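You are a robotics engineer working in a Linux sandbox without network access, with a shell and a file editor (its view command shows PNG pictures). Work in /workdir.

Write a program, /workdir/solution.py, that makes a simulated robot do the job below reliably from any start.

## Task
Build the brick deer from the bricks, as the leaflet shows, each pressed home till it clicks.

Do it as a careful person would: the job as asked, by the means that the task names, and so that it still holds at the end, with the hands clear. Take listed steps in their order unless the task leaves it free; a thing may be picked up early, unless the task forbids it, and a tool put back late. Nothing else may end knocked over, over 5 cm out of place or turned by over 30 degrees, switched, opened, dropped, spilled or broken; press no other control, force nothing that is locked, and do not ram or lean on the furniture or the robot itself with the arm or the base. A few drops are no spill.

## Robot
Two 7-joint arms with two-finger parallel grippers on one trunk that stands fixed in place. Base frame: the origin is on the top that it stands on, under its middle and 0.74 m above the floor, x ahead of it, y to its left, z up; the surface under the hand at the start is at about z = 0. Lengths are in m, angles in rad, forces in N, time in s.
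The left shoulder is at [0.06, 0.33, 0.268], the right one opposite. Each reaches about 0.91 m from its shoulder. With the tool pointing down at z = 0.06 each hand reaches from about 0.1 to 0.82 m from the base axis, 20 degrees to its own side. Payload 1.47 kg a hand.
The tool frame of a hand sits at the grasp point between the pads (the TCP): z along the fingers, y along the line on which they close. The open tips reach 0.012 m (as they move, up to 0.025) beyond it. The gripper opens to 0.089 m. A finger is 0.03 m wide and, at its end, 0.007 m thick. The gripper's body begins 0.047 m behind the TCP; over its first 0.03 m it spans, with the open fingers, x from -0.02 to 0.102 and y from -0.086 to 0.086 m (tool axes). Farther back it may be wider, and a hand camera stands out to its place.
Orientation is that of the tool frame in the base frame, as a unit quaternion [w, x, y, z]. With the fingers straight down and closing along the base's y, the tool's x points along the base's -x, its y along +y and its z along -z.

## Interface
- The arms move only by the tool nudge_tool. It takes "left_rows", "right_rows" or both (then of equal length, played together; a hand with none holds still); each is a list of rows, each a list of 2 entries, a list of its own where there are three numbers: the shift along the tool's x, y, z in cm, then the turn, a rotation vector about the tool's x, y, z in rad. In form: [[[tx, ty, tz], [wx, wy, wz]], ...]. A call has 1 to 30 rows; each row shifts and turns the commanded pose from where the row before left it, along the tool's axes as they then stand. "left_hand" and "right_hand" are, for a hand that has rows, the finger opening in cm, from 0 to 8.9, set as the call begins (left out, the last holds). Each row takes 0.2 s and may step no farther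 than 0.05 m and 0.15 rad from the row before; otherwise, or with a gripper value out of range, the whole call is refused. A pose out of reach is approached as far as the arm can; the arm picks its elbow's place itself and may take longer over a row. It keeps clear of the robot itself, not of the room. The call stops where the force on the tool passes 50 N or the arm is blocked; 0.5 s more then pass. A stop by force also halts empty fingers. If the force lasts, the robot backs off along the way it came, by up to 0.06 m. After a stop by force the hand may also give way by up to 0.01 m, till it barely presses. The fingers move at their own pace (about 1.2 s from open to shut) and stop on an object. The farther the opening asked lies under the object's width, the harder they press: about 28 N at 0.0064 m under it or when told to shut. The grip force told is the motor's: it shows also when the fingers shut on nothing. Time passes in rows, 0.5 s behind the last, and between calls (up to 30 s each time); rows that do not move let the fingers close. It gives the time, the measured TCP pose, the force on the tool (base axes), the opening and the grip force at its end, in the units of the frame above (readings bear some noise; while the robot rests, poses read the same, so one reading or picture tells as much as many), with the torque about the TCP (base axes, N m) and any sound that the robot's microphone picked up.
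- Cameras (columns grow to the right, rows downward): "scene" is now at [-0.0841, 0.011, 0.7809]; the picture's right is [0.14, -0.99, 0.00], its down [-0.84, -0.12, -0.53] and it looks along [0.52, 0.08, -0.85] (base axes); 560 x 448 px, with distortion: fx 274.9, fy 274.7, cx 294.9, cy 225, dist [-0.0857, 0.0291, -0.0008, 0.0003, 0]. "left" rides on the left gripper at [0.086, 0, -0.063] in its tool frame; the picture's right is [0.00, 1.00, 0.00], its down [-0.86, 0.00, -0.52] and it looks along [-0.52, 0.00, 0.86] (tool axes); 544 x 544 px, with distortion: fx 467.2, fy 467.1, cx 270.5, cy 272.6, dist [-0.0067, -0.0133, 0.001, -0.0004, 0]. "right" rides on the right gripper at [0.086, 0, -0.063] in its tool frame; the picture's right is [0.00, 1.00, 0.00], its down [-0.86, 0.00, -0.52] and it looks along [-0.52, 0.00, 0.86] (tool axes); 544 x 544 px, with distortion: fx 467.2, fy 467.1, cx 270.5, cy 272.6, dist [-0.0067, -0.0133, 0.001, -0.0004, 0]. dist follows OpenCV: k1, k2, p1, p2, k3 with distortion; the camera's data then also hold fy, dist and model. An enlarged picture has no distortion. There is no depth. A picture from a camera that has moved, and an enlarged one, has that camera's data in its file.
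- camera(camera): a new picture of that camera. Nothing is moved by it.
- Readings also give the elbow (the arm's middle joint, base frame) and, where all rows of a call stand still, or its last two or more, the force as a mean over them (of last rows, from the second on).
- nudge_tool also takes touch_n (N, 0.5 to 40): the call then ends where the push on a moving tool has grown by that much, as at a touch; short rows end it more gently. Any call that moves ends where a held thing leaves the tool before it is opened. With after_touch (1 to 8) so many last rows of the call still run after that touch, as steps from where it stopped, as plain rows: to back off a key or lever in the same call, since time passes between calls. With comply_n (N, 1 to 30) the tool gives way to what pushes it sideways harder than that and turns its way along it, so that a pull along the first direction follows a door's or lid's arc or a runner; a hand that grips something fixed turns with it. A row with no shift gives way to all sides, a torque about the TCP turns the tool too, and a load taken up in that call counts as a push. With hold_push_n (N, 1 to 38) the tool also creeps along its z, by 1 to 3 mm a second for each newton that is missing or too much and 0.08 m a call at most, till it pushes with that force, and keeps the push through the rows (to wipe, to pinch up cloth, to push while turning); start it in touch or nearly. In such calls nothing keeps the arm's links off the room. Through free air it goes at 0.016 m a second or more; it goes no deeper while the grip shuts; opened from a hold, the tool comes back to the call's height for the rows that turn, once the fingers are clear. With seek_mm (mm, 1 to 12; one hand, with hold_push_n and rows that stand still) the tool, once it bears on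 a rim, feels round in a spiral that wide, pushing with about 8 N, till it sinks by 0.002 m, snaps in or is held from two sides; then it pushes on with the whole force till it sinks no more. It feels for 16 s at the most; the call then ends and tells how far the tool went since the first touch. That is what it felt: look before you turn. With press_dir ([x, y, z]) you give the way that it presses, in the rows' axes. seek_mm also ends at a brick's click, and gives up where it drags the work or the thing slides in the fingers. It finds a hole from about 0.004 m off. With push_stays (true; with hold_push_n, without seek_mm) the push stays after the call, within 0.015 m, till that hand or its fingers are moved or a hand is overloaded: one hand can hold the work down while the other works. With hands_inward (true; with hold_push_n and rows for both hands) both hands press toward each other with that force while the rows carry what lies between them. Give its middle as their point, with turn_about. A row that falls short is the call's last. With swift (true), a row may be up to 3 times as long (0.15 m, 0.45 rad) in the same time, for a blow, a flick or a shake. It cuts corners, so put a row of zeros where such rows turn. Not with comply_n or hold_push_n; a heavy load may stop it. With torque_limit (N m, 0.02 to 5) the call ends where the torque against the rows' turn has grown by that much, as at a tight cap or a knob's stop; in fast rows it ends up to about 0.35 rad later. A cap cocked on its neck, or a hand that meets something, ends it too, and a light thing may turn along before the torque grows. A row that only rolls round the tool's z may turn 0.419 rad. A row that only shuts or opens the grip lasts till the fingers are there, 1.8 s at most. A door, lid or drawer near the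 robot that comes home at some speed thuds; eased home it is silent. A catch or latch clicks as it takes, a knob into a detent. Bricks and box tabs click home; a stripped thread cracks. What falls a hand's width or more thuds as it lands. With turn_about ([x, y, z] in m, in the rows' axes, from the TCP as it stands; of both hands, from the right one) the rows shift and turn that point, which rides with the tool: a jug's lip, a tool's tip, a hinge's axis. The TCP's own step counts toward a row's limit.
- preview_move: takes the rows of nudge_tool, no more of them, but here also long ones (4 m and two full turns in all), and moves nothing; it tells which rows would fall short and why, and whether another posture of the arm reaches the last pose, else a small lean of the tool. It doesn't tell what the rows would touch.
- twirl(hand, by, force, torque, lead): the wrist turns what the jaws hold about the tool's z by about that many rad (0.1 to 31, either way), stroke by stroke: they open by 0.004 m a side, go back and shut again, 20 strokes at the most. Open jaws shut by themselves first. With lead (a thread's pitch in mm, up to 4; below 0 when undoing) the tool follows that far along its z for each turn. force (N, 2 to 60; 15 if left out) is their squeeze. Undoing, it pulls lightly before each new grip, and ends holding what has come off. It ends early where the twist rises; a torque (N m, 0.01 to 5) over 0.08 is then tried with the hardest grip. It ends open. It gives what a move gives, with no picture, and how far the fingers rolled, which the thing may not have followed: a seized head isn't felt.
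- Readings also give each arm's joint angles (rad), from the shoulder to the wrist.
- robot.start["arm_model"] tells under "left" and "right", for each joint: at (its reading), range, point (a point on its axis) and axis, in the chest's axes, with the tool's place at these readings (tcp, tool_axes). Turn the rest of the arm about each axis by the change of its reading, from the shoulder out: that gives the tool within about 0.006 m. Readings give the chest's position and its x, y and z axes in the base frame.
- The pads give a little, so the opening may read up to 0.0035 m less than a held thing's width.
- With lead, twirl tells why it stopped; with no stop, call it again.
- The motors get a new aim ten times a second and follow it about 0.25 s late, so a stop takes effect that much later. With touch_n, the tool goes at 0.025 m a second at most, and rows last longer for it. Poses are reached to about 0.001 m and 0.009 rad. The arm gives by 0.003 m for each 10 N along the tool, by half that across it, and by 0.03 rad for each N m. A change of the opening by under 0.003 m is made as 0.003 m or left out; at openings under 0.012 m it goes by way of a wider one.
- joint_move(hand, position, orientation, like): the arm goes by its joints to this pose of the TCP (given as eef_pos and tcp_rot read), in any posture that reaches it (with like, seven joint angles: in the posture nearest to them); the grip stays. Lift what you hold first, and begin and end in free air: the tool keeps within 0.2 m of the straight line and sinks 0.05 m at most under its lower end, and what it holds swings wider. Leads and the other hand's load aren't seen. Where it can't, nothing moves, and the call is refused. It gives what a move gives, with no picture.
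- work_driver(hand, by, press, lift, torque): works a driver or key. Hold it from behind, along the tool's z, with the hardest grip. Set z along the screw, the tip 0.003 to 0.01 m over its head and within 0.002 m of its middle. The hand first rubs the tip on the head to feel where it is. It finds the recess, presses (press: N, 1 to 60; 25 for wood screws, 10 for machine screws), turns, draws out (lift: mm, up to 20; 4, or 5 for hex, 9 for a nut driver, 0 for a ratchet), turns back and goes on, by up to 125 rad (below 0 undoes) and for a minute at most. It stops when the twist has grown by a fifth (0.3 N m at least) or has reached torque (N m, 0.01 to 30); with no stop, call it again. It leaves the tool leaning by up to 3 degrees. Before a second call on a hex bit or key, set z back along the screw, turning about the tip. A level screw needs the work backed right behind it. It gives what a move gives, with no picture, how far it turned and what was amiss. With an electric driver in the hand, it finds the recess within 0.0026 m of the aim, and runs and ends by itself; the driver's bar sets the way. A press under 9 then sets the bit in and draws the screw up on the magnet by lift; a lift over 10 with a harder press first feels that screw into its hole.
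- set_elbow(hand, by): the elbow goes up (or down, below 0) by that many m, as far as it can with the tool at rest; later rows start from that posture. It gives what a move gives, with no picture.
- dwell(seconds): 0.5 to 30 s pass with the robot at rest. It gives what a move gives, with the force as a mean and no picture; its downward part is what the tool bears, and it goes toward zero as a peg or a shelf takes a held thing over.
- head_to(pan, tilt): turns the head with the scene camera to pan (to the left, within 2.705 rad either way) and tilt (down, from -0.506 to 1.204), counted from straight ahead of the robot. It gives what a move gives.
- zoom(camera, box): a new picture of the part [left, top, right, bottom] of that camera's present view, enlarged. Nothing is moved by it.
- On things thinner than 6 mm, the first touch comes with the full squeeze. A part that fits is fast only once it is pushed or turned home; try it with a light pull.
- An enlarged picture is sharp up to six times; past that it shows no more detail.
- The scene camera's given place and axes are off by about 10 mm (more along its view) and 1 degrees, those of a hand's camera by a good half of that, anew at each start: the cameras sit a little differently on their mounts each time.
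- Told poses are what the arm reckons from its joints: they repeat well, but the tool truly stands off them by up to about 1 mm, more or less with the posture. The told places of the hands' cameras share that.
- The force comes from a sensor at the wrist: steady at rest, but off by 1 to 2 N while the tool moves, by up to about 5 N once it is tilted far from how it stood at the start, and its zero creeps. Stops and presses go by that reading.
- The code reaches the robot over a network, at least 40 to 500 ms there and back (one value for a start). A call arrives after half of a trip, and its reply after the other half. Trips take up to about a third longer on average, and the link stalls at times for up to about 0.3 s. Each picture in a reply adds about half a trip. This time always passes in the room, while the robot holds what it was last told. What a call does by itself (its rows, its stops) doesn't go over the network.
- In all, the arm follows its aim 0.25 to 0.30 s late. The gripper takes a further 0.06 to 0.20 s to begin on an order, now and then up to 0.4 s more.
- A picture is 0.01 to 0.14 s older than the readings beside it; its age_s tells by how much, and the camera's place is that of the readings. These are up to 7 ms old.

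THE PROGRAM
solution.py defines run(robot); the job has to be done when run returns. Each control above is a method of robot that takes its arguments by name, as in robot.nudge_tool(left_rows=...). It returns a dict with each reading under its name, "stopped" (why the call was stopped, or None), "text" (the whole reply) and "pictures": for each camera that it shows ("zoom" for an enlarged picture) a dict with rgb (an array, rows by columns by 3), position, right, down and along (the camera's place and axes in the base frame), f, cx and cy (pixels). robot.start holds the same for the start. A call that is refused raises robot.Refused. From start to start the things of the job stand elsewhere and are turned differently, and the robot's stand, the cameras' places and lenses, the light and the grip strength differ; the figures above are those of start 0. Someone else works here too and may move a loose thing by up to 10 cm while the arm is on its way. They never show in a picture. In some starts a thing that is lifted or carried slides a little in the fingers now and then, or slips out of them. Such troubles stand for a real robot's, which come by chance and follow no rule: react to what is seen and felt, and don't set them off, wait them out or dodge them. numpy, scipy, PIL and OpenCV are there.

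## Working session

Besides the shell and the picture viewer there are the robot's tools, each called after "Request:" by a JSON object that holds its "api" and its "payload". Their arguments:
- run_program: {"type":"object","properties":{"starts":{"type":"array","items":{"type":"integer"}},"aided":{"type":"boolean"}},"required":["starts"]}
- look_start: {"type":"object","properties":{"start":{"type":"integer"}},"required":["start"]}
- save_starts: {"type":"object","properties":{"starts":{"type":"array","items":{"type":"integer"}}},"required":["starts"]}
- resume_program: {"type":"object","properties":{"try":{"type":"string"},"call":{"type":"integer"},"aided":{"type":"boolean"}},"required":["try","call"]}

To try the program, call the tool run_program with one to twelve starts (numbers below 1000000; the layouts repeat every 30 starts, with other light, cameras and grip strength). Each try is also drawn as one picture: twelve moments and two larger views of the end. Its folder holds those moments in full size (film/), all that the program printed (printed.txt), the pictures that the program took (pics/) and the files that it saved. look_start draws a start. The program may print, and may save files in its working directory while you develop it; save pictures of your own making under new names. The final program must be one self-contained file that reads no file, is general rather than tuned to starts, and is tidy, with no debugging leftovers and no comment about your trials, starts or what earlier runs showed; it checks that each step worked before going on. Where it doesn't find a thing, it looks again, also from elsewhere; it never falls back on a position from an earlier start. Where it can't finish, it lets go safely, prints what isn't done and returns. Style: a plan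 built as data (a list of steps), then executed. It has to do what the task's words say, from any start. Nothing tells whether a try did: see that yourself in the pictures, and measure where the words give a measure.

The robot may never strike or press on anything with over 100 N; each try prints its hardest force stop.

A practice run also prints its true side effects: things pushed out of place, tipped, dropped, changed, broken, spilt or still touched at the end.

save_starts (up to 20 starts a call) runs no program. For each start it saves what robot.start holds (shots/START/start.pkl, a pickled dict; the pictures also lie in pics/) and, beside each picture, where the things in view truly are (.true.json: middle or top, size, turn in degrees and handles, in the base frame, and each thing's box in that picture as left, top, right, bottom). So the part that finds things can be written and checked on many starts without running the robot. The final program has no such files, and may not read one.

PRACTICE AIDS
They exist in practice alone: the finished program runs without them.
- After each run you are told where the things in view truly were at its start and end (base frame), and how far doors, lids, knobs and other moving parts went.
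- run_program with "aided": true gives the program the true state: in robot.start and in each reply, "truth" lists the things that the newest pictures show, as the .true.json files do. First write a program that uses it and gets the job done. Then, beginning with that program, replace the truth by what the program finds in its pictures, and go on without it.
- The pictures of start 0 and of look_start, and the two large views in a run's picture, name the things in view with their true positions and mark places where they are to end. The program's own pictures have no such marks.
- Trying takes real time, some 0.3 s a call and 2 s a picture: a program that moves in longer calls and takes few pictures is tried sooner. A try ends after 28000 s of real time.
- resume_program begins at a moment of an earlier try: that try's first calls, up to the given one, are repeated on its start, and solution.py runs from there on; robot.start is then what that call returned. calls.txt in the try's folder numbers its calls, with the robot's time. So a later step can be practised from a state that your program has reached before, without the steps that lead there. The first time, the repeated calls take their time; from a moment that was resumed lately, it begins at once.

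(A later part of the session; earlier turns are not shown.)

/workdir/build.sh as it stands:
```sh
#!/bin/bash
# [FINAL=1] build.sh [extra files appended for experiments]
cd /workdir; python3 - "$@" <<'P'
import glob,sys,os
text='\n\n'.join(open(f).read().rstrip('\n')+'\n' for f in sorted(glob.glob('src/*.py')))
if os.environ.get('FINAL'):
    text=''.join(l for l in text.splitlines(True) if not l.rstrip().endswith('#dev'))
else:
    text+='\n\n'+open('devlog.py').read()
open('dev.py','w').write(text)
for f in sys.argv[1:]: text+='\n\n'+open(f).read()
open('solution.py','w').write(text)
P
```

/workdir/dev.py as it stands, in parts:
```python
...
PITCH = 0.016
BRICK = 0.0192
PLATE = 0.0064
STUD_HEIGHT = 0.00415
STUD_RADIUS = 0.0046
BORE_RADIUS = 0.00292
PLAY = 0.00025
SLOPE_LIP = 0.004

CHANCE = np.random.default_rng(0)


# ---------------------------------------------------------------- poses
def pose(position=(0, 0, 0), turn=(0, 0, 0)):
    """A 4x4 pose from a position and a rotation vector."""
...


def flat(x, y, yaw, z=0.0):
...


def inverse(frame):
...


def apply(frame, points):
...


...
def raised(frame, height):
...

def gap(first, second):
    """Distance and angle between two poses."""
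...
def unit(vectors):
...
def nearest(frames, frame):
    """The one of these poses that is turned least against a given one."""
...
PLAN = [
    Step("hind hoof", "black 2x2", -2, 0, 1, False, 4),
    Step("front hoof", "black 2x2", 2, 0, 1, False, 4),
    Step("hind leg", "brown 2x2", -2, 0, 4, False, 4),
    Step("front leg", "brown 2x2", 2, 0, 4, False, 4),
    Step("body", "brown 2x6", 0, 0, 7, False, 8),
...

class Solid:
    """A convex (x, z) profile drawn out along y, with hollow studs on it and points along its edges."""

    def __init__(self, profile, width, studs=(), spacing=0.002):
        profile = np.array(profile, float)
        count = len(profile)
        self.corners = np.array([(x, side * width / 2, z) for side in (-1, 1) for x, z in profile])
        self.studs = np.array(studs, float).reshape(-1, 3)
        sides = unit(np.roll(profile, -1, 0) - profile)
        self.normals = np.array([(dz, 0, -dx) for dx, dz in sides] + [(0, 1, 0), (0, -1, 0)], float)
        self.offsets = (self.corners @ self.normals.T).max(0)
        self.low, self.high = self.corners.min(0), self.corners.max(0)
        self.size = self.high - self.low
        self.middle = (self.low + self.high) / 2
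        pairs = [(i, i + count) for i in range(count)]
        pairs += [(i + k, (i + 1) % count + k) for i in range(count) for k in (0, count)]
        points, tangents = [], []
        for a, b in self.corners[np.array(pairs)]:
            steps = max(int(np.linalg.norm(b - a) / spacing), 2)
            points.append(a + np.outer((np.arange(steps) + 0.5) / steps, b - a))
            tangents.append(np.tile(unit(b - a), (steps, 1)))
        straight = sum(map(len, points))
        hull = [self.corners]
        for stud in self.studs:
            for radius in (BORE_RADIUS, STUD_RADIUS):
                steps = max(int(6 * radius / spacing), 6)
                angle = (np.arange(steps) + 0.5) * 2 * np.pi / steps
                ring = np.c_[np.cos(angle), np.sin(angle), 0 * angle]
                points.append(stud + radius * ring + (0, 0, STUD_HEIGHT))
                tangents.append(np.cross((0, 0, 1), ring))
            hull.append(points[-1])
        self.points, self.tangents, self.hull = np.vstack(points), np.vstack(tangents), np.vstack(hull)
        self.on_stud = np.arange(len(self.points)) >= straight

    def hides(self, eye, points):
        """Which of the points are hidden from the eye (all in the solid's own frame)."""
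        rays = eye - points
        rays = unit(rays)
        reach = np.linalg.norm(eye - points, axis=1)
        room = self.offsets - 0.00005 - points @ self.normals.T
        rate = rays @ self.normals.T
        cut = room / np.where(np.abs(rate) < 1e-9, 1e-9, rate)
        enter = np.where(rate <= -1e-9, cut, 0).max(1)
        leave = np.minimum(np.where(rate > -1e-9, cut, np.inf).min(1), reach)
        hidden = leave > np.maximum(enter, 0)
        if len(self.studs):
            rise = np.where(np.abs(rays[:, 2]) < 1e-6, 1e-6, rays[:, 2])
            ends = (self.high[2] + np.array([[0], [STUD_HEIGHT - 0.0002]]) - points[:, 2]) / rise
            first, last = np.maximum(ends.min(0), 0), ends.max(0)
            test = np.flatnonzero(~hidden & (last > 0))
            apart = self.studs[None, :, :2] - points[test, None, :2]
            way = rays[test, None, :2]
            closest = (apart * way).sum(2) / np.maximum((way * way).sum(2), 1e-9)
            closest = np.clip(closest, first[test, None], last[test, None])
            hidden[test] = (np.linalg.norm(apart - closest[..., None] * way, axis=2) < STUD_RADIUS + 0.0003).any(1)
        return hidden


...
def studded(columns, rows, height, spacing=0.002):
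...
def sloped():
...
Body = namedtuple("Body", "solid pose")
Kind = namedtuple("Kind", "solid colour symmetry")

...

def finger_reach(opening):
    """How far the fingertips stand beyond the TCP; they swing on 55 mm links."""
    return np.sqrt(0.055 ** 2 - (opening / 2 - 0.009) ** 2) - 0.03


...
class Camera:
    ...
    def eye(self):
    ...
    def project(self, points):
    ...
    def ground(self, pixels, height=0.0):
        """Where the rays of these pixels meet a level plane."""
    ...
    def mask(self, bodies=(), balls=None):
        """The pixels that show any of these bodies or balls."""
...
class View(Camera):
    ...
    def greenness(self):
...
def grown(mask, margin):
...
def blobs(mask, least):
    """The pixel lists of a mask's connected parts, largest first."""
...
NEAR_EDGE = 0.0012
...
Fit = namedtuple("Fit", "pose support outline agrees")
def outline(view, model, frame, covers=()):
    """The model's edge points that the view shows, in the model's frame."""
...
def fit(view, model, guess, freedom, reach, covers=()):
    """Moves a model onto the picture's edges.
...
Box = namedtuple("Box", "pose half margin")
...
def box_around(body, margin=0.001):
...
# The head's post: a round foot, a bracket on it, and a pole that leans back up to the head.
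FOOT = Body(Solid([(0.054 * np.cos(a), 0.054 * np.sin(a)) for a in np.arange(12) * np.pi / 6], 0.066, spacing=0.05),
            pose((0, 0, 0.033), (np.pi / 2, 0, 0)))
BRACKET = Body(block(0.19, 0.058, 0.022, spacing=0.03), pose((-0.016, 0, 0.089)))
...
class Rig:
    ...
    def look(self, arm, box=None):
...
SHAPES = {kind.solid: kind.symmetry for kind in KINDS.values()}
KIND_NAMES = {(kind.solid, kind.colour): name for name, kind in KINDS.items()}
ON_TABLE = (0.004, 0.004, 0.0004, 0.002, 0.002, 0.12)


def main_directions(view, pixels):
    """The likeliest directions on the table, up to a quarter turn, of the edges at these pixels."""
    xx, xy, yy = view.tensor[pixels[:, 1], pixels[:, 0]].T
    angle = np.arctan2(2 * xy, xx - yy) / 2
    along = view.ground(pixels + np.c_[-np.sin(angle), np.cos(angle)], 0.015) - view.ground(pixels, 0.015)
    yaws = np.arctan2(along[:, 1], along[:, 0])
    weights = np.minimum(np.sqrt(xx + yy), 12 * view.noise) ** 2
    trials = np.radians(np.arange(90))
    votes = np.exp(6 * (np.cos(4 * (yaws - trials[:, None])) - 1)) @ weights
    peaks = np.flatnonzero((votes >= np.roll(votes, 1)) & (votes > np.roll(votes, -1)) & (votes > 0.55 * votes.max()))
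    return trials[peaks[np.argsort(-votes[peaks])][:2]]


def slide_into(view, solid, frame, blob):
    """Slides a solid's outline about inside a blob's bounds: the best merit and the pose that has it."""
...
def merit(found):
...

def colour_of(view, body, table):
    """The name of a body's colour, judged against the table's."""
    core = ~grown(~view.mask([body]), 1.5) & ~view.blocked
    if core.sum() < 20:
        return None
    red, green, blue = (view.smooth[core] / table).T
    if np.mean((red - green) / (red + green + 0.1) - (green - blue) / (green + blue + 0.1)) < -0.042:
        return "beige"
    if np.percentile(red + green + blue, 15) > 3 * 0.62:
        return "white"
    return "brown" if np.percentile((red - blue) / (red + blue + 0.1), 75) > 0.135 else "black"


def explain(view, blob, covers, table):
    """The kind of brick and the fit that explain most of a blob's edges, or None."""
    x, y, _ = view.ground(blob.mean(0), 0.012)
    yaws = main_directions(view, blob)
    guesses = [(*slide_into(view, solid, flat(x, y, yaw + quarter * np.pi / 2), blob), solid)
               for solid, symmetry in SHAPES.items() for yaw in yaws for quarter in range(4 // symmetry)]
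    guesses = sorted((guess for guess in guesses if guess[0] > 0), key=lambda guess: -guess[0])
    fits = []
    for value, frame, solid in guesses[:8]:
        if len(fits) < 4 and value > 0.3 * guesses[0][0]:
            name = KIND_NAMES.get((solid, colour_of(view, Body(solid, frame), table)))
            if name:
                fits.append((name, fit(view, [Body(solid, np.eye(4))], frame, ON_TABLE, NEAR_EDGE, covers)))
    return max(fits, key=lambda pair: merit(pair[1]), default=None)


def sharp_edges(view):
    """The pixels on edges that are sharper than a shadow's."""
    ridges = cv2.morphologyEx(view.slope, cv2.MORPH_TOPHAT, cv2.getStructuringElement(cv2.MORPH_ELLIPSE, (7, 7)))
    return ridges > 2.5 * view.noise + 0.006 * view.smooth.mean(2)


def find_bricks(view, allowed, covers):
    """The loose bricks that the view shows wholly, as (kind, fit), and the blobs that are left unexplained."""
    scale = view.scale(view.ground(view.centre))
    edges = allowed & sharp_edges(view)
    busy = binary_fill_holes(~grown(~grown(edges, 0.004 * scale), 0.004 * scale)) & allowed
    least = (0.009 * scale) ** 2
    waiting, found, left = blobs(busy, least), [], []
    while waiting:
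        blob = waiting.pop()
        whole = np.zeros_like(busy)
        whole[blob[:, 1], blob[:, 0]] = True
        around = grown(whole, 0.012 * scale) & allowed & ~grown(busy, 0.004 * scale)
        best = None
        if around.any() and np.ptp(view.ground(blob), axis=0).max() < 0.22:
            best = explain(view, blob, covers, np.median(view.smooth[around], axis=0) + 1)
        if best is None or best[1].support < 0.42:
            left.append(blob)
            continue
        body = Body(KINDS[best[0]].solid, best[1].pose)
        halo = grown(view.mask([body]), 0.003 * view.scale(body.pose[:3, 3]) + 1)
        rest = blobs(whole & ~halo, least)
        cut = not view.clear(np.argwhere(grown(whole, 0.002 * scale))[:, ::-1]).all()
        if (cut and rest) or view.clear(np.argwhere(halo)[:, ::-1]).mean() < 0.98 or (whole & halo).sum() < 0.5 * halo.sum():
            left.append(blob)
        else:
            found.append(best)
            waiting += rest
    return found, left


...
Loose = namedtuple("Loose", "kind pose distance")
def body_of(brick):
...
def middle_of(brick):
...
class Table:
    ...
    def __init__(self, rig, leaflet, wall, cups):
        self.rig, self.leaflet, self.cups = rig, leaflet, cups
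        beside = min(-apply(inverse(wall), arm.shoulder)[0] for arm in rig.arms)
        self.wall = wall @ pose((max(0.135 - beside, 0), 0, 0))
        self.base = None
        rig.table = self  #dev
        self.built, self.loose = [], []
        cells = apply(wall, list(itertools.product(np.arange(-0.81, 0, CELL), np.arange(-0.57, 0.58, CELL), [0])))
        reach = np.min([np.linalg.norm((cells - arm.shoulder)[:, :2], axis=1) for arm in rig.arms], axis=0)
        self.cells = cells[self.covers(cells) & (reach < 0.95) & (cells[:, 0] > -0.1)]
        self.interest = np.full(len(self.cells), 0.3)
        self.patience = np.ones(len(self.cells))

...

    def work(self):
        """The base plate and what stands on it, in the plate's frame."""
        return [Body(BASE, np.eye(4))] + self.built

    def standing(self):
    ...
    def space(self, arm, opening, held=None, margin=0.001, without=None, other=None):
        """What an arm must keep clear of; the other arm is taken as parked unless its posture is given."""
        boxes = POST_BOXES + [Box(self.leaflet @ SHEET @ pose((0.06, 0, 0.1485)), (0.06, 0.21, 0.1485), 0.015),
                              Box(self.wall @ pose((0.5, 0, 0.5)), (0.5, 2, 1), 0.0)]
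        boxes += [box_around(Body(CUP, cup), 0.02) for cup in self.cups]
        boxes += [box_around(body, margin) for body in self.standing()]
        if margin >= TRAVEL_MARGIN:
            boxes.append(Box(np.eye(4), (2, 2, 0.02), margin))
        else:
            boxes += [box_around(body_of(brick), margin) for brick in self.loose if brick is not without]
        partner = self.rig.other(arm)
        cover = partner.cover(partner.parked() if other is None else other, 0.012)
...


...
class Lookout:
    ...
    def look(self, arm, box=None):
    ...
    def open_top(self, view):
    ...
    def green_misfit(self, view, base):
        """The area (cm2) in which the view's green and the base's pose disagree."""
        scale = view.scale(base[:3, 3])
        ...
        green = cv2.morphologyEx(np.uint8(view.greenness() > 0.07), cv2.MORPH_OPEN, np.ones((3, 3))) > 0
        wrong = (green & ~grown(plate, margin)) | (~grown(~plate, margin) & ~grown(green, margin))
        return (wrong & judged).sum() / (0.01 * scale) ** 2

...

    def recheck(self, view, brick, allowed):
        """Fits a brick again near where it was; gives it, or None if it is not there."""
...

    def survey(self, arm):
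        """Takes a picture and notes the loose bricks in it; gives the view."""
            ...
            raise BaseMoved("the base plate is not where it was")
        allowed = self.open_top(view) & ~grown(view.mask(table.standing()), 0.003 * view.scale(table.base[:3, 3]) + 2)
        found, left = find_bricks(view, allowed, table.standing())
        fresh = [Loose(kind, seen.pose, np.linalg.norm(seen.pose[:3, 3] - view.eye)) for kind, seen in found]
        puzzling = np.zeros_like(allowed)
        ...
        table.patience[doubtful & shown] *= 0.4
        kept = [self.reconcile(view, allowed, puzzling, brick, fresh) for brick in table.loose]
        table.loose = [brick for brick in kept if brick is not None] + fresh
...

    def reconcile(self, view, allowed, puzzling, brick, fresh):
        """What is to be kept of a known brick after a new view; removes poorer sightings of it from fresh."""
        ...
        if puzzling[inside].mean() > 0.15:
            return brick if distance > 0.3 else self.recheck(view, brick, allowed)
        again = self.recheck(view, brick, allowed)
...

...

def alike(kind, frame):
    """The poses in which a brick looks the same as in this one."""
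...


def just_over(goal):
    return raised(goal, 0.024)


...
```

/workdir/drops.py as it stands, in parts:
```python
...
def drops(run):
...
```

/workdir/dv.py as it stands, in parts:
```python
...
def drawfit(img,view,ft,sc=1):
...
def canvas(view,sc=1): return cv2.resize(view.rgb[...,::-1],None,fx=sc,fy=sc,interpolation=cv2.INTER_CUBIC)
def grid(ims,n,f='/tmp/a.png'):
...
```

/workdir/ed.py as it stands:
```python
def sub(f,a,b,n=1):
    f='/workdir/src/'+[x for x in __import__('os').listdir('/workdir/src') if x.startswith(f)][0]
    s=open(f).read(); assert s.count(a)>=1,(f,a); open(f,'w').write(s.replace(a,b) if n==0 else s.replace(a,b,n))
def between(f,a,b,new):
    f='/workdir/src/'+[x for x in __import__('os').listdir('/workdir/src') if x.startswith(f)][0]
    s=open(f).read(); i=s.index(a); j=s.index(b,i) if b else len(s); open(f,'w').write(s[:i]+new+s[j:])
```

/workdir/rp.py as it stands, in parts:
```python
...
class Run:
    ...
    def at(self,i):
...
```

View /tmp/a.png

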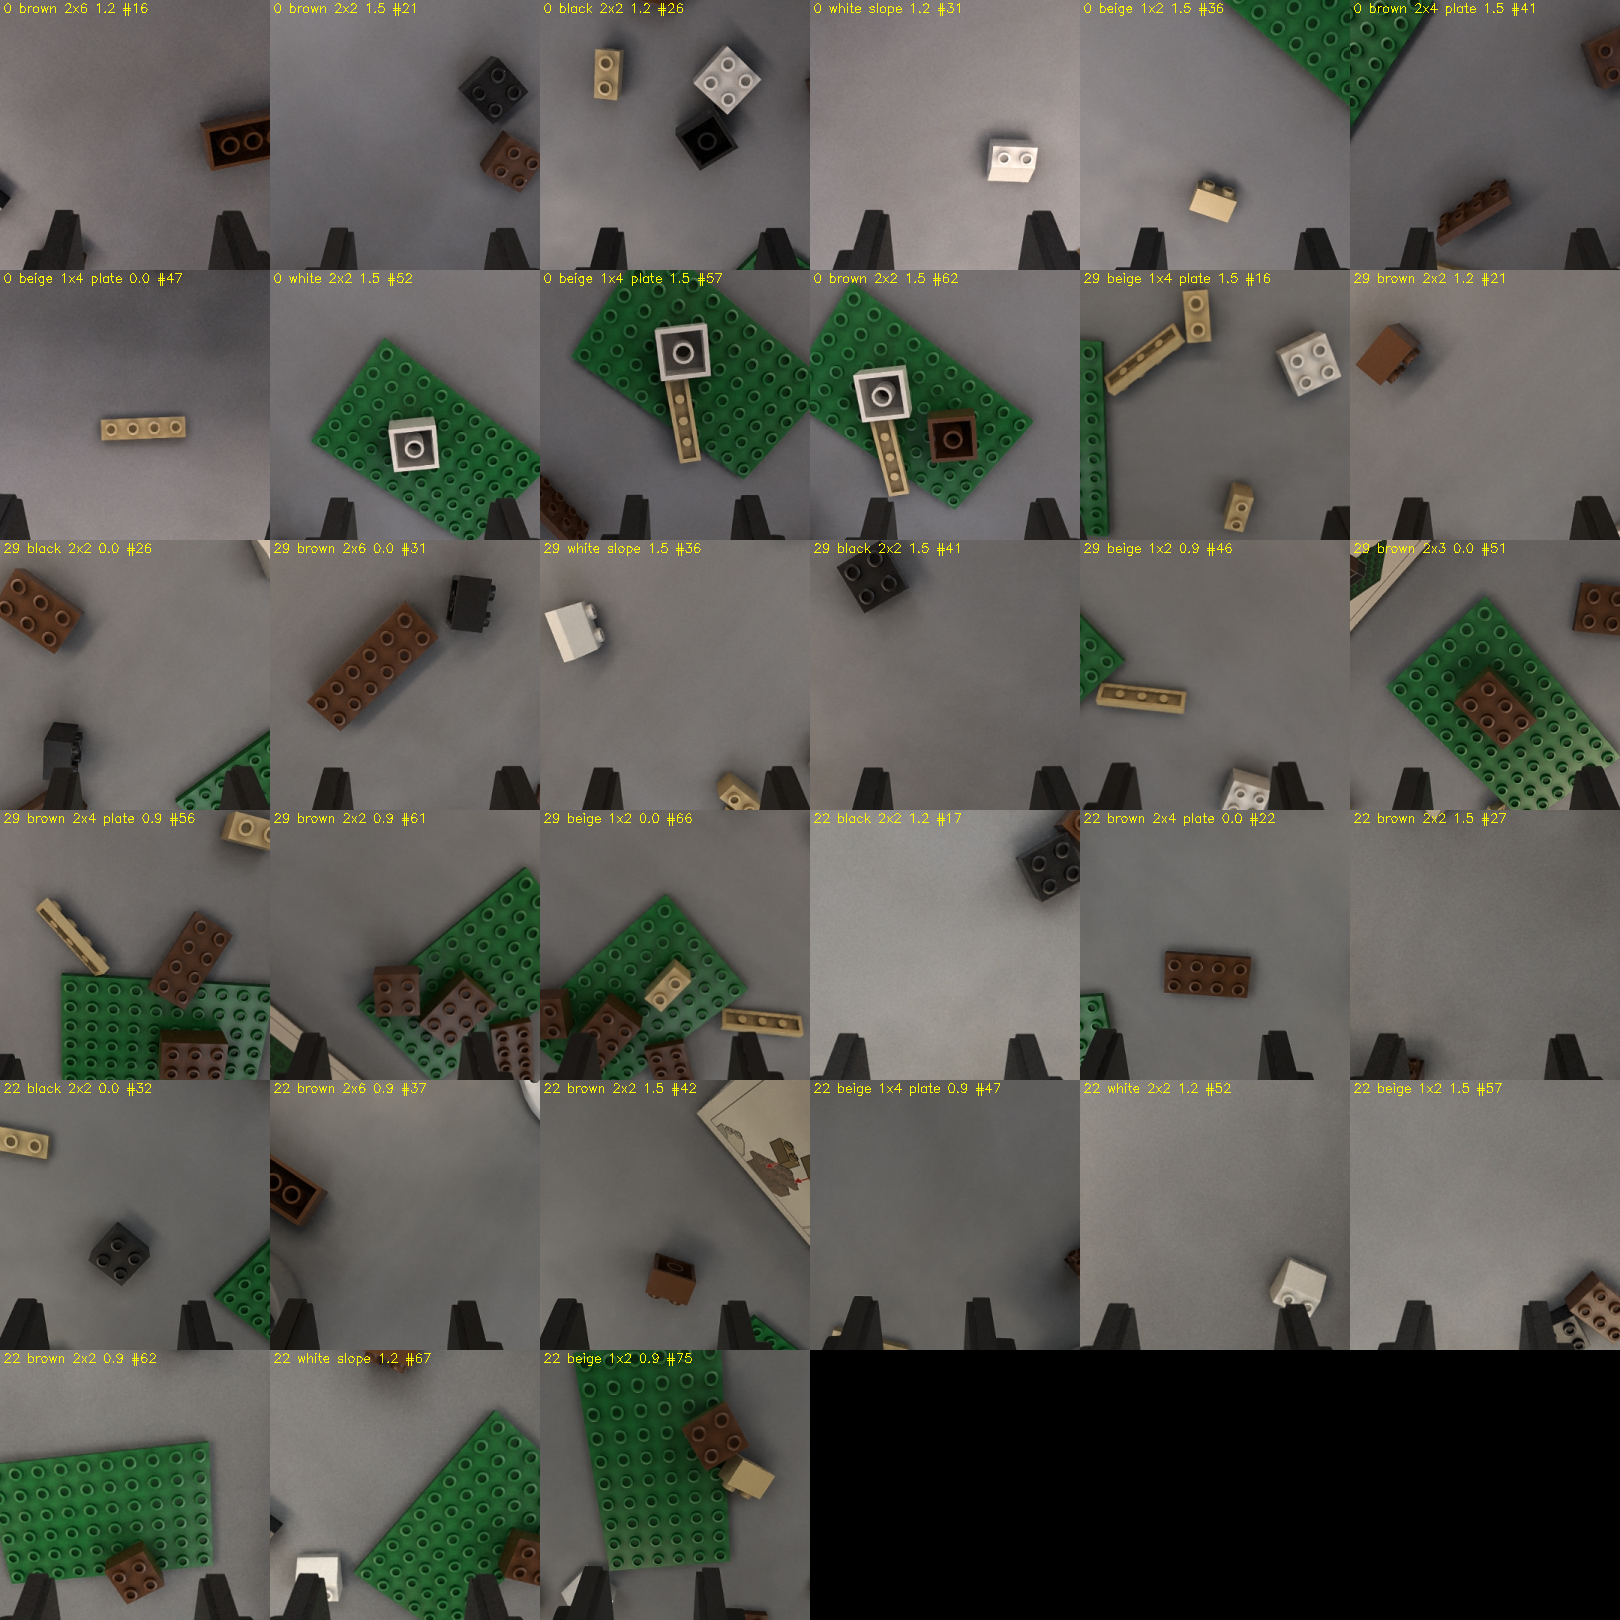

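```bash
cd /workdir && cp -r src src_025 && python3 - <<'E'
from ed import *
sub('10','SLOPE_LIP = 0.004\n','SLOPE_LIP = 0.004\nWALL = 0.003\nTUBE_RADII, PIN_RADII = (0.0048, 0.0065), (0.0033,)\nBASE_TOP = PLATE + STUD_HEIGHT\n')
between('20','        pairs = [(i, i + count)','    def hides','''        pairs = [(i, i + count) for i in range(count)]
        pairs += [(i + k, (i + 1) % count + k) for i in range(count) for k in (0, count)]
        lines = list(self.corners[np.array(pairs)])
        tops = self.studs + (0, 0, STUD_HEIGHT)
        circles = list(itertools.product(tops, (BORE_RADIUS, STUD_RADIUS)))
        if len(self.studs):
            rim = (self.high - WALL) * [(1, 1, 0), (-1, 1, 0), (-1, -1, 0), (1, -1, 0)]
            lines += zip(rim, np.roll(rim, 1, 0))
            tubes = [(x, 0, 0) for x in np.arange(self.low[0] - PLAY + PITCH, self.high[0], PITCH)]
            circles += itertools.product(tubes, TUBE_RADII if width > PITCH else PIN_RADII)
        points, tangents = [], []
        for a, b in lines:
            steps = max(int(np.linalg.norm(b - a) / spacing), 2)
            points.append(a + np.outer((np.arange(steps) + 0.5) / steps, b - a))
            tangents.append(np.tile(unit(b - a), (steps, 1)))
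        straight = sum(map(len, points))
        for centre, radius in circles:
            ring = circle(max(int(6 * radius / spacing), 6))
            points.append(centre + radius * ring)
            tangents.append(np.cross((0, 0, 1), ring))
        self.points, self.tangents = np.vstack(points), np.vstack(tangents)
        self.curved = np.arange(len(self.points)) >= straight
        self.hull = np.vstack([self.corners] + [top + STUD_RADIUS * circle(12) for top in tops])

''')
sub('20','class Solid:','''def circle(steps):
    angles = (np.arange(steps) + 0.5) * 2 * np.pi / steps
    return np.c_[np.cos(angles), np.sin(angles), 0 * angles]


class Solid:''')
sub('20','with hollow studs on it and points along its edges."""','and points along its edges; with studs, it is a hollow brick."""')
sub('30','on_stud','curved',0)
sub('40','Solid([(0.054 * np.cos(a), 0.054 * np.sin(a)) for a in np.arange(12) * np.pi / 6], 0.066, spacing=0.05),\n            pose','Solid(0.054 * circle(12)[:, :2], 0.066, spacing=0.05), pose')
between('20','Kind = namedtuple','def finger_reach','''
# A face is named by the direction, in the brick's frame, that points down when the brick lies on it.
BOTTOM, TOP, FRONT, BACK, LEFT, RIGHT = (0, 0, -1), (0, 0, 1), (1, 0, 0), (-1, 0, 0), (0, 1, 0), (0, -1, 0)
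RAMP, STUD_RIMS = (0.711, 0, 0.703), (0, 0.797, 0.605)

# halfway: the faces from which one turn of the hand sets it upright; rests: other faces that it can land on.
Kind = namedtuple("Kind", "solid colour symmetry halfway rests")
AROUND = (FRONT, BACK, LEFT, RIGHT)

BASE = studded(10, 6, PLATE, 0.003)
TWO_BY_TWO = studded(2, 2, BRICK)
KINDS = {
    "black 2x2": Kind(TWO_BY_TWO, "black", 4, AROUND, (TOP,)),
    "brown 2x2": Kind(TWO_BY_TWO, "brown", 4, AROUND, (TOP,)),
    "white 2x2": Kind(TWO_BY_TWO, "white", 4, AROUND, (TOP,)),
    "white slope": Kind(sloped(), "white", 1, (BACK,), (TOP, LEFT, RIGHT, RAMP)),
    "brown 2x3": Kind(studded(3, 2, BRICK), "brown", 2, AROUND, (TOP,)),
    "brown 2x6": Kind(studded(6, 2, BRICK), "brown", 2, (FRONT, BACK), (TOP, LEFT)),
    "brown 2x4 plate": Kind(studded(4, 2, PLATE), "brown", 2, (LEFT, RIGHT), (TOP,)),
    "beige 1x2": Kind(studded(2, 1, BRICK), "beige", 2, AROUND, (TOP,)),
    "beige 1x4 plate": Kind(studded(4, 1, PLATE), "beige", 2, (LEFT, RIGHT), (TOP, STUD_RIMS)),
}


def alike(kind, frame):
    """The poses in which a brick looks the same as in this one."""
    count = KINDS[kind].symmetry
    return [frame @ flat(0, 0, 2 * np.pi * i / count) for i in range(count)]


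def grounded(solid, frame, floor=0.0):
    return raised(frame, floor - apply(frame, solid.hull)[:, 2].min())


def tipped(solid, frame, turn):
    """The pose after a turn, given in the base's axes, about the solid's middle."""
    middle = apply(frame, solid.middle)
    return pose(middle, turn) @ pose(-middle) @ frame


def resting(solid, frame, face):
    """The pose after tipping over onto a face by the shortest way."""
    down = frame[:3, :3] @ unit(np.array(face, float))
    axis = np.cross(down, BOTTOM) + 1e-9 * frame[:3, 0]
    return grounded(solid, tipped(solid, frame, unit(axis) * np.arccos(np.clip(-down[2], -1, 1))))


''')
between('70','def alike(kind','def just_over','')
# table
between('60','    def work(self):','    def work(self):','''    def at_base(self, point):
        """Whether a brick with its middle here may lie on the base plate or lean on it."""
        return (np.abs(apply(inverse(self.base), point)[:2]) < BASE.high[:2] + 0.035).all()

    def placings(self, point, yaws):
        """The solids and poses that a brick seen about here, with edges in these directions, may have."""
        frames = [flat(point[0], point[1], yaw + quarter * np.pi / 2) for quarter in range(4) for yaw in yaws]
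        result = [(solid, frame) for solid, symmetry in SHAPES.items() for frame in frames[:len(frames) // symmetry]]
        for name in self.fallen & {step.kind for step in PLAN[len(self.built):]}:
            kind, lying = KINDS[name], []
            for face, frame in itertools.product((BOTTOM,) + kind.halfway + kind.rests, frames):
                rest = resting(kind.solid, frame, face)
                if all(gap(nearest(alike(name, rest), other), other)[1] > 0.01 for other in lying):
                    lying.append(rest)
            if self.at_base(point):
                local = apply(inverse(self.base), point)[:2]
                axis = np.argmax(np.abs(local) - BASE.high[:2])
                edge = np.cross((0, 0, 1), np.sign(local[axis]) * self.base[:3, axis])
                lying += [raised(rest, BASE_TOP) for rest in lying] + [
                    grounded(kind.solid, tipped(kind.solid, rest, tilt * edge)) for rest in lying for tilt in (0.2, 0.45)]
            result += [(kind.solid, rest) for rest in lying if not lies_flat(rest)]
        return result

''')
sub('60','        self.built, self.loose = [], []\n','        self.built, self.loose, self.fallen = [], [], set()\n')
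sub('60','''            boxes.append(Box(np.eye(4), (2, 2, 0.02), margin))
''','''            boxes.append(Box(np.eye(4), (2, 2, 0.02), margin))
            boxes += [box_around(body_of(brick), 0.01) for brick in self.loose if middle_of(brick)[2] > 0.018]
''')
# bricks
sub('55','''ON_TABLE = (0.004, 0.004, 0.0004, 0.002, 0.002, 0.12)
''','''ON_TABLE = (0.004, 0.004, 0.0004, 0.002, 0.002, 0.12)
PROPPED = (0.004, 0.004, 0.0015, 0.08, 0.08, 0.12)


def lies_flat(frame):
    """Whether a brick in this pose is upright on the table."""
    return frame[2, 2] > 0.999 and abs(frame[2, 3]) < 0.003


def fit_lying(view, table, solid, frame, reach, covers):
    """Fits a brick that lies on any of its faces; at the base plate it may be tilted."""
    level = pose(apply(frame, solid.middle))
    body = Body(solid, inverse(level) @ frame)
    propped = table.at_base(level[:3, 3]) and not lies_flat(frame)
    found = fit(view, [body], level, PROPPED if propped else ON_TABLE, reach, covers)
    return found._replace(pose=found.pose @ body.pose)
''')
between('55','def explain(','def sharp_edges','''def table_colour(view, inside, bare):
    """The colour of the bare table round about these pixels, or None."""
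    scale = view.scale(view.ground(np.argwhere(inside).mean(0)[::-1]))
    distance = cv2.distanceTransform(np.uint8(~inside), cv2.DIST_L2, 3) / scale
    for reach in (0.014, 0.08):
        around = bare & (distance > 0.004) & (distance < reach)
        if around.sum() > 30:
            return np.median(view.smooth[around], axis=0) + 1
    return None


def explain(view, table, blob, background):
    """The kind of brick and the fit that explain most of a blob's edges, or None."""
    placings = table.placings(view.ground(blob.mean(0), 0.012), main_directions(view, blob))
    guesses = [(*slide_into(view, solid, frame, blob), solid) for solid, frame in placings]
    guesses = sorted((guess for guess in guesses if guess[0] > 0), key=lambda guess: -guess[0])
    fits, wanted = [], 4 + len(guesses) // 8
    for value, frame, solid in guesses[:2 * wanted]:
        if len(fits) < wanted and value > 0.3 * guesses[0][0]:
            name = KIND_NAMES.get((solid, colour_of(view, Body(solid, frame), background)))
            if name in table.fallen or (name and lies_flat(frame)):
                fits.append((name, fit_lying(view, table, solid, frame, NEAR_EDGE, table.standing())))
    return max(fits, key=lambda pair: merit(pair[1]), default=None)


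''')
sub('55','def colour_of(view, body, table):','def colour_of(view, body, background):')
sub('55','(view.smooth[core] / table).T','(view.smooth[core] / background).T')
between('55','def find_bricks','        if best is None or best[1]','''def off_green(view, table):
    """The pixels where something that is not part of the work covers the base plate."""
    scale = view.scale(table.base[:3, 3])
    green = ~grown(~grown(view.greenness() > 0.07, 0.003 * scale), 0.003 * scale)
    covered = view.mask(table.standing()[:1]) & ~green & ~grown(view.mask(table.standing()[1:]), 0.003 * scale + 2)
    return grown(~grown(~covered, 0.003 * scale), 0.003 * scale) & ~view.blocked


def find_bricks(view, table, bare, covering):
    """The loose bricks that the view shows wholly, as (kind, fit), and the blobs that are left unexplained.

    bare: the pixels that look onto the open table; covering: those where something lies on the base plate.
    """
    scale = view.scale(view.ground(view.centre))
    edges = bare & sharp_edges(view) | covering
    busy = binary_fill_holes(~grown(~grown(edges, 0.004 * scale), 0.004 * scale)) & (bare | grown(covering, 0.006 * scale))
    bare = bare & ~grown(busy, 0.004 * scale)
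    least = (0.009 * scale) ** 2
    waiting, found, left = blobs(busy, least), [], []
    while waiting:
        blob = waiting.pop()
        whole = np.zeros_like(busy)
        whole[blob[:, 1], blob[:, 0]] = True
        background, best = table_colour(view, whole, bare), None
        if background is not None and np.ptp(view.ground(blob), axis=0).max() < 0.22:
            best = explain(view, table, blob, background)
''')
between('65','    def recheck(','    def survey','''    def recheck(self, view, brick, bare):
        """Fits a brick again near where it was; gives it, or None if it is not there."""
        solid = KINDS[brick.kind].solid
        covers = self.table.standing() + [body_of(other) for other in self.table.loose if other is not brick]
        found = fit_lying(view, self.table, solid, brick.pose, 0.004, covers)
        body = Body(solid, found.pose)
        background = table_colour(view, view.mask([body]), bare) if found.support > 0.42 else None
        if background is None or colour_of(view, body, background) != KINDS[brick.kind].colour:
            return None
        return Loose(brick.kind, found.pose, np.linalg.norm(found.pose[:3, 3] - view.eye))

    def bare_top(self, view):
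        """The pixels that look onto the table beside the work."""
        margin = 0.003 * view.scale(self.table.base[:3, 3]) + 2
        return self.open_top(view) & ~grown(view.mask(self.table.standing()), margin)

''')
between('65','        allowed = self.open_top(view) & ~grown(view.mask(table.standing()), 0.003','        fresh = [Loose','''        bare = self.bare_top(view)
        found, left = find_bricks(view, table, bare, off_green(view, table) & bool(table.fallen))
        allowed = self.open_top(view) & ~view.mask(table.standing()[1:])
''')
sub('65','self.reconcile(view, allowed, puzzling, brick, fresh)','self.reconcile(view, allowed, bare, puzzling, brick, fresh)')
sub('65','def reconcile(self, view, allowed, puzzling','def reconcile(self, view, allowed, bare, puzzling')
sub('65','self.recheck(view, brick, allowed)','self.recheck(view, brick, bare)',0)
sub('65','''        wrong = (green & ~grown(plate, margin)) | (~grown(~plate, margin) & ~grown(green, margin))
        return (wrong & judged).sum() / (0.01 * scale) ** 2''','''        wrong = (green & ~grown(plate, margin)) + 0.2 * (~grown(~plate, margin) & ~grown(green, margin))
        return wrong[judged].sum() / (0.01 * scale) ** 2''')
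sub('65','''in which the view's green and the base's pose disagree."""''','''in which the view's green and the base's pose disagree; green that is covered counts less."""''')
E
./build.sh; cat t5.py; cat > t7.py <<'E'
from drops import *
import dev
ims=[];T=0
which=int(sys.argv[1])
for run in sys.argv[2:]:
    fallen=set()
    for r,kind,place,lean,shot in drops(run):
        rig,t,lo,b,arm,_=r.at(shot+which); t.fallen={kind}; t.loose=[]; t.built=[]
        v=lo.look(arm); t0=time.time()
        found,left=find_bricks(v,t,lo.bare_top(v),off_green(v,t)); T=time.time()-t0
        im=canvas(v,2)
        for k,f in found:
            s=KINDS[k].solid; o=outline(v,[Body(s,np.eye(4))],f.pose); drawfit(im,v,Fit(f.pose,0,o,np.ones(len(o.points))),2)
            u=v.project(f.pose[:3,3])*2; cv2.putText(im,f'{k} {f.support:.2f}',(int(u[0])-50,int(u[1])+50),0,.55,(255,255,0),2)
        for bl in left: cv2.rectangle(im,tuple(map(int,bl.min(0)*2)),tuple(map(int,bl.max(0)*2)),(0,0,255),2)
        ps=[v.project(f.pose[:3,3]) for k,f in found if k==kind]+[bl.mean(0) for bl in left]+[np.array((272,272))]
        c=min(ps[:-1] or ps,key=lambda p:np.linalg.norm(p-v.project(place)))*2; h=[150,220,260][which]
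        x,y=np.clip(c,h,1088-h).astype(int); im=cv2.resize(im[y-h:y+h,x-h:x+h],(270,270),interpolation=cv2.INTER_AREA)
        cv2.putText(im,f'{r.s} {kind} #{shot} {T:.1f}s',(3,12),0,.42,(0,255,255)); ims.append(im)
grid(ims,6)
E
python3 t7.py 1 runs/025_start{0,29,22}
```

```text
from dv import *
import pickle
rows=[]; ims=[]; tt=0; nw=0; n=0
def prep(pic,a,st,s,C,tint):
    v=View(pic,C,tint); L,W=true_room(s); tool=v.told@inverse(a.mount)
    bx,bl=head_post(st['head pan, tilt'][0])
    balls=[bl[:-1]]+[Arm(n,st).cover(a.parked(),.015)[:5] for n in ('left','right')]
    post=[Body(block(2*b.half[0]+.02,2*b.half[1]+.02,2*b.half[2]+.01,spacing=.02),b.pose@pose((0,0,-b.half[2]))) for b in bx]
    v.blocked=grown(v.mask(fingers(tool,.089)+[Body(LEAFLET,L)]+post,np.vstack(balls)),5)
    loc=apply(inverse(W),v.ground(v.pixels()))
    return v,(loc[...,0]<-.03)&(loc[...,0]>-.82)&(np.abs(loc[...,1])<.58)&~v.blocked
for d in sorted(glob.glob('runs/01[67]_*')):
    s,st,fs=rundata(d); tr=truth(s); base=dict(tr)['base']
    for name in ('left','right'):
        a=Arm(name,st); pics=[(f,load(f)) for f in fs if name in f]
        v,al=prep(pics[0][1],a,st,s,np.eye(4),1.); tint=table_tint(v,al); sg=[]
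        for f,pic in pics[:2]:
            v,al=prep(pic,a,st,s,np.eye(4),tint); b=find_base(v,al)
            if b is None or not b[1]: print('base?',f,b); continue
            g=b[0] if abs(np.linalg.norm(turn_of(inverse(base)@b[0])))<1.5 else b[0]@flat(0,0,np.pi)
            ft=fit(v,[Body(BASE,np.eye(4))],g,(.005,.005,.008,.02,.02,.03),.004); sg.append((v.told,inverse(v.pose)@ft.pose))
            if ft.support<.45: print('support',f,ft.support)
        C,B=mount_correction(sg,base)[:2] if sg else (np.eye(4),base)
        for f,pic in pics:
            t0=time.time(); v,al=prep(pic,a,st,s,C,tint)
            bb=Body(BASE,max([fit(v,[Body(BASE,np.eye(4))],pose((x,y,0))@B,(.004,.004,.0005,.002,.002,.03),.004) for x in (-.008,0,.008) for y in (-.008,0,.008)],key=lambda f:f.support).pose); t0=time.time()
            al&=~grown(v.mask([bb]),.003*v.scale(B[:3,3])+2)
            found,left=find_bricks(v,al,[bb]); tt+=time.time()-t0; n+=1
            im=canvas(v); im[~al]=im[~al]//2; bad=False; got=set()
            for nm,ft in found:
                drawfit(im,v,ft)
                i,(k,p)=min([(i,t) for i,t in enumerate(tr) if t[0] in KINDS],key=lambda t:np.linalg.norm(t[1][1][:3,3]-ft.pose[:3,3]))
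                e=inverse(p)@ft.pose; q=360/KINDS[k].symmetry; ey=(np.degrees(yaw_of(e))+q/2)%q-q/2; got.add(i)
                ok=k==nm and np.linalg.norm(e[:3,3])<.017 and abs(ey)<5
                if not ok: bad=True; nw+=1; (nw<25) and print('WRONG',f[9:],k,'as',nm,p6(e)[[0,1,5]],round(ft.support,2))
                else: rows.append((k,f,ft.support,v.scale(p[:3,3]),np.linalg.norm(e[:3,3]),ey))
            for b in left: im[b[:,1],b[:,0],0]=255
            for i,(k,p) in enumerate(tr):
                if k in KINDS and i not in got:
                    halo=grown(v.mask([Body(KINDS[k].solid,p)]),.008*v.scale(p[:3,3]))
                    if halo.any() and v.clear(np.argwhere(halo)[:,::-1]).all(): bad=True; print('MISSED',f,k,round(v.scale(p[:3,3]))); cv2.circle(im,tuple(np.int32(v.project(p[:3,3]))),40,(0,0,255),2)
            if bad: ims.append(im)
print(nw,len(rows),'time',tt/n); pickle.dump(rows,open('/tmp/rows.pkl','wb'))
for k in KINDS:
    r=[x for x in rows if x[0]==k]; print(k,len(r),np.percentile([x[2] for x in r],[0,10,50]).round(2),np.percentile([x[4] for x in r],[50,100]).round(4),np.abs([x[5] for x in r]).max().round(1))
if ims: grid(ims[:9],3)
```

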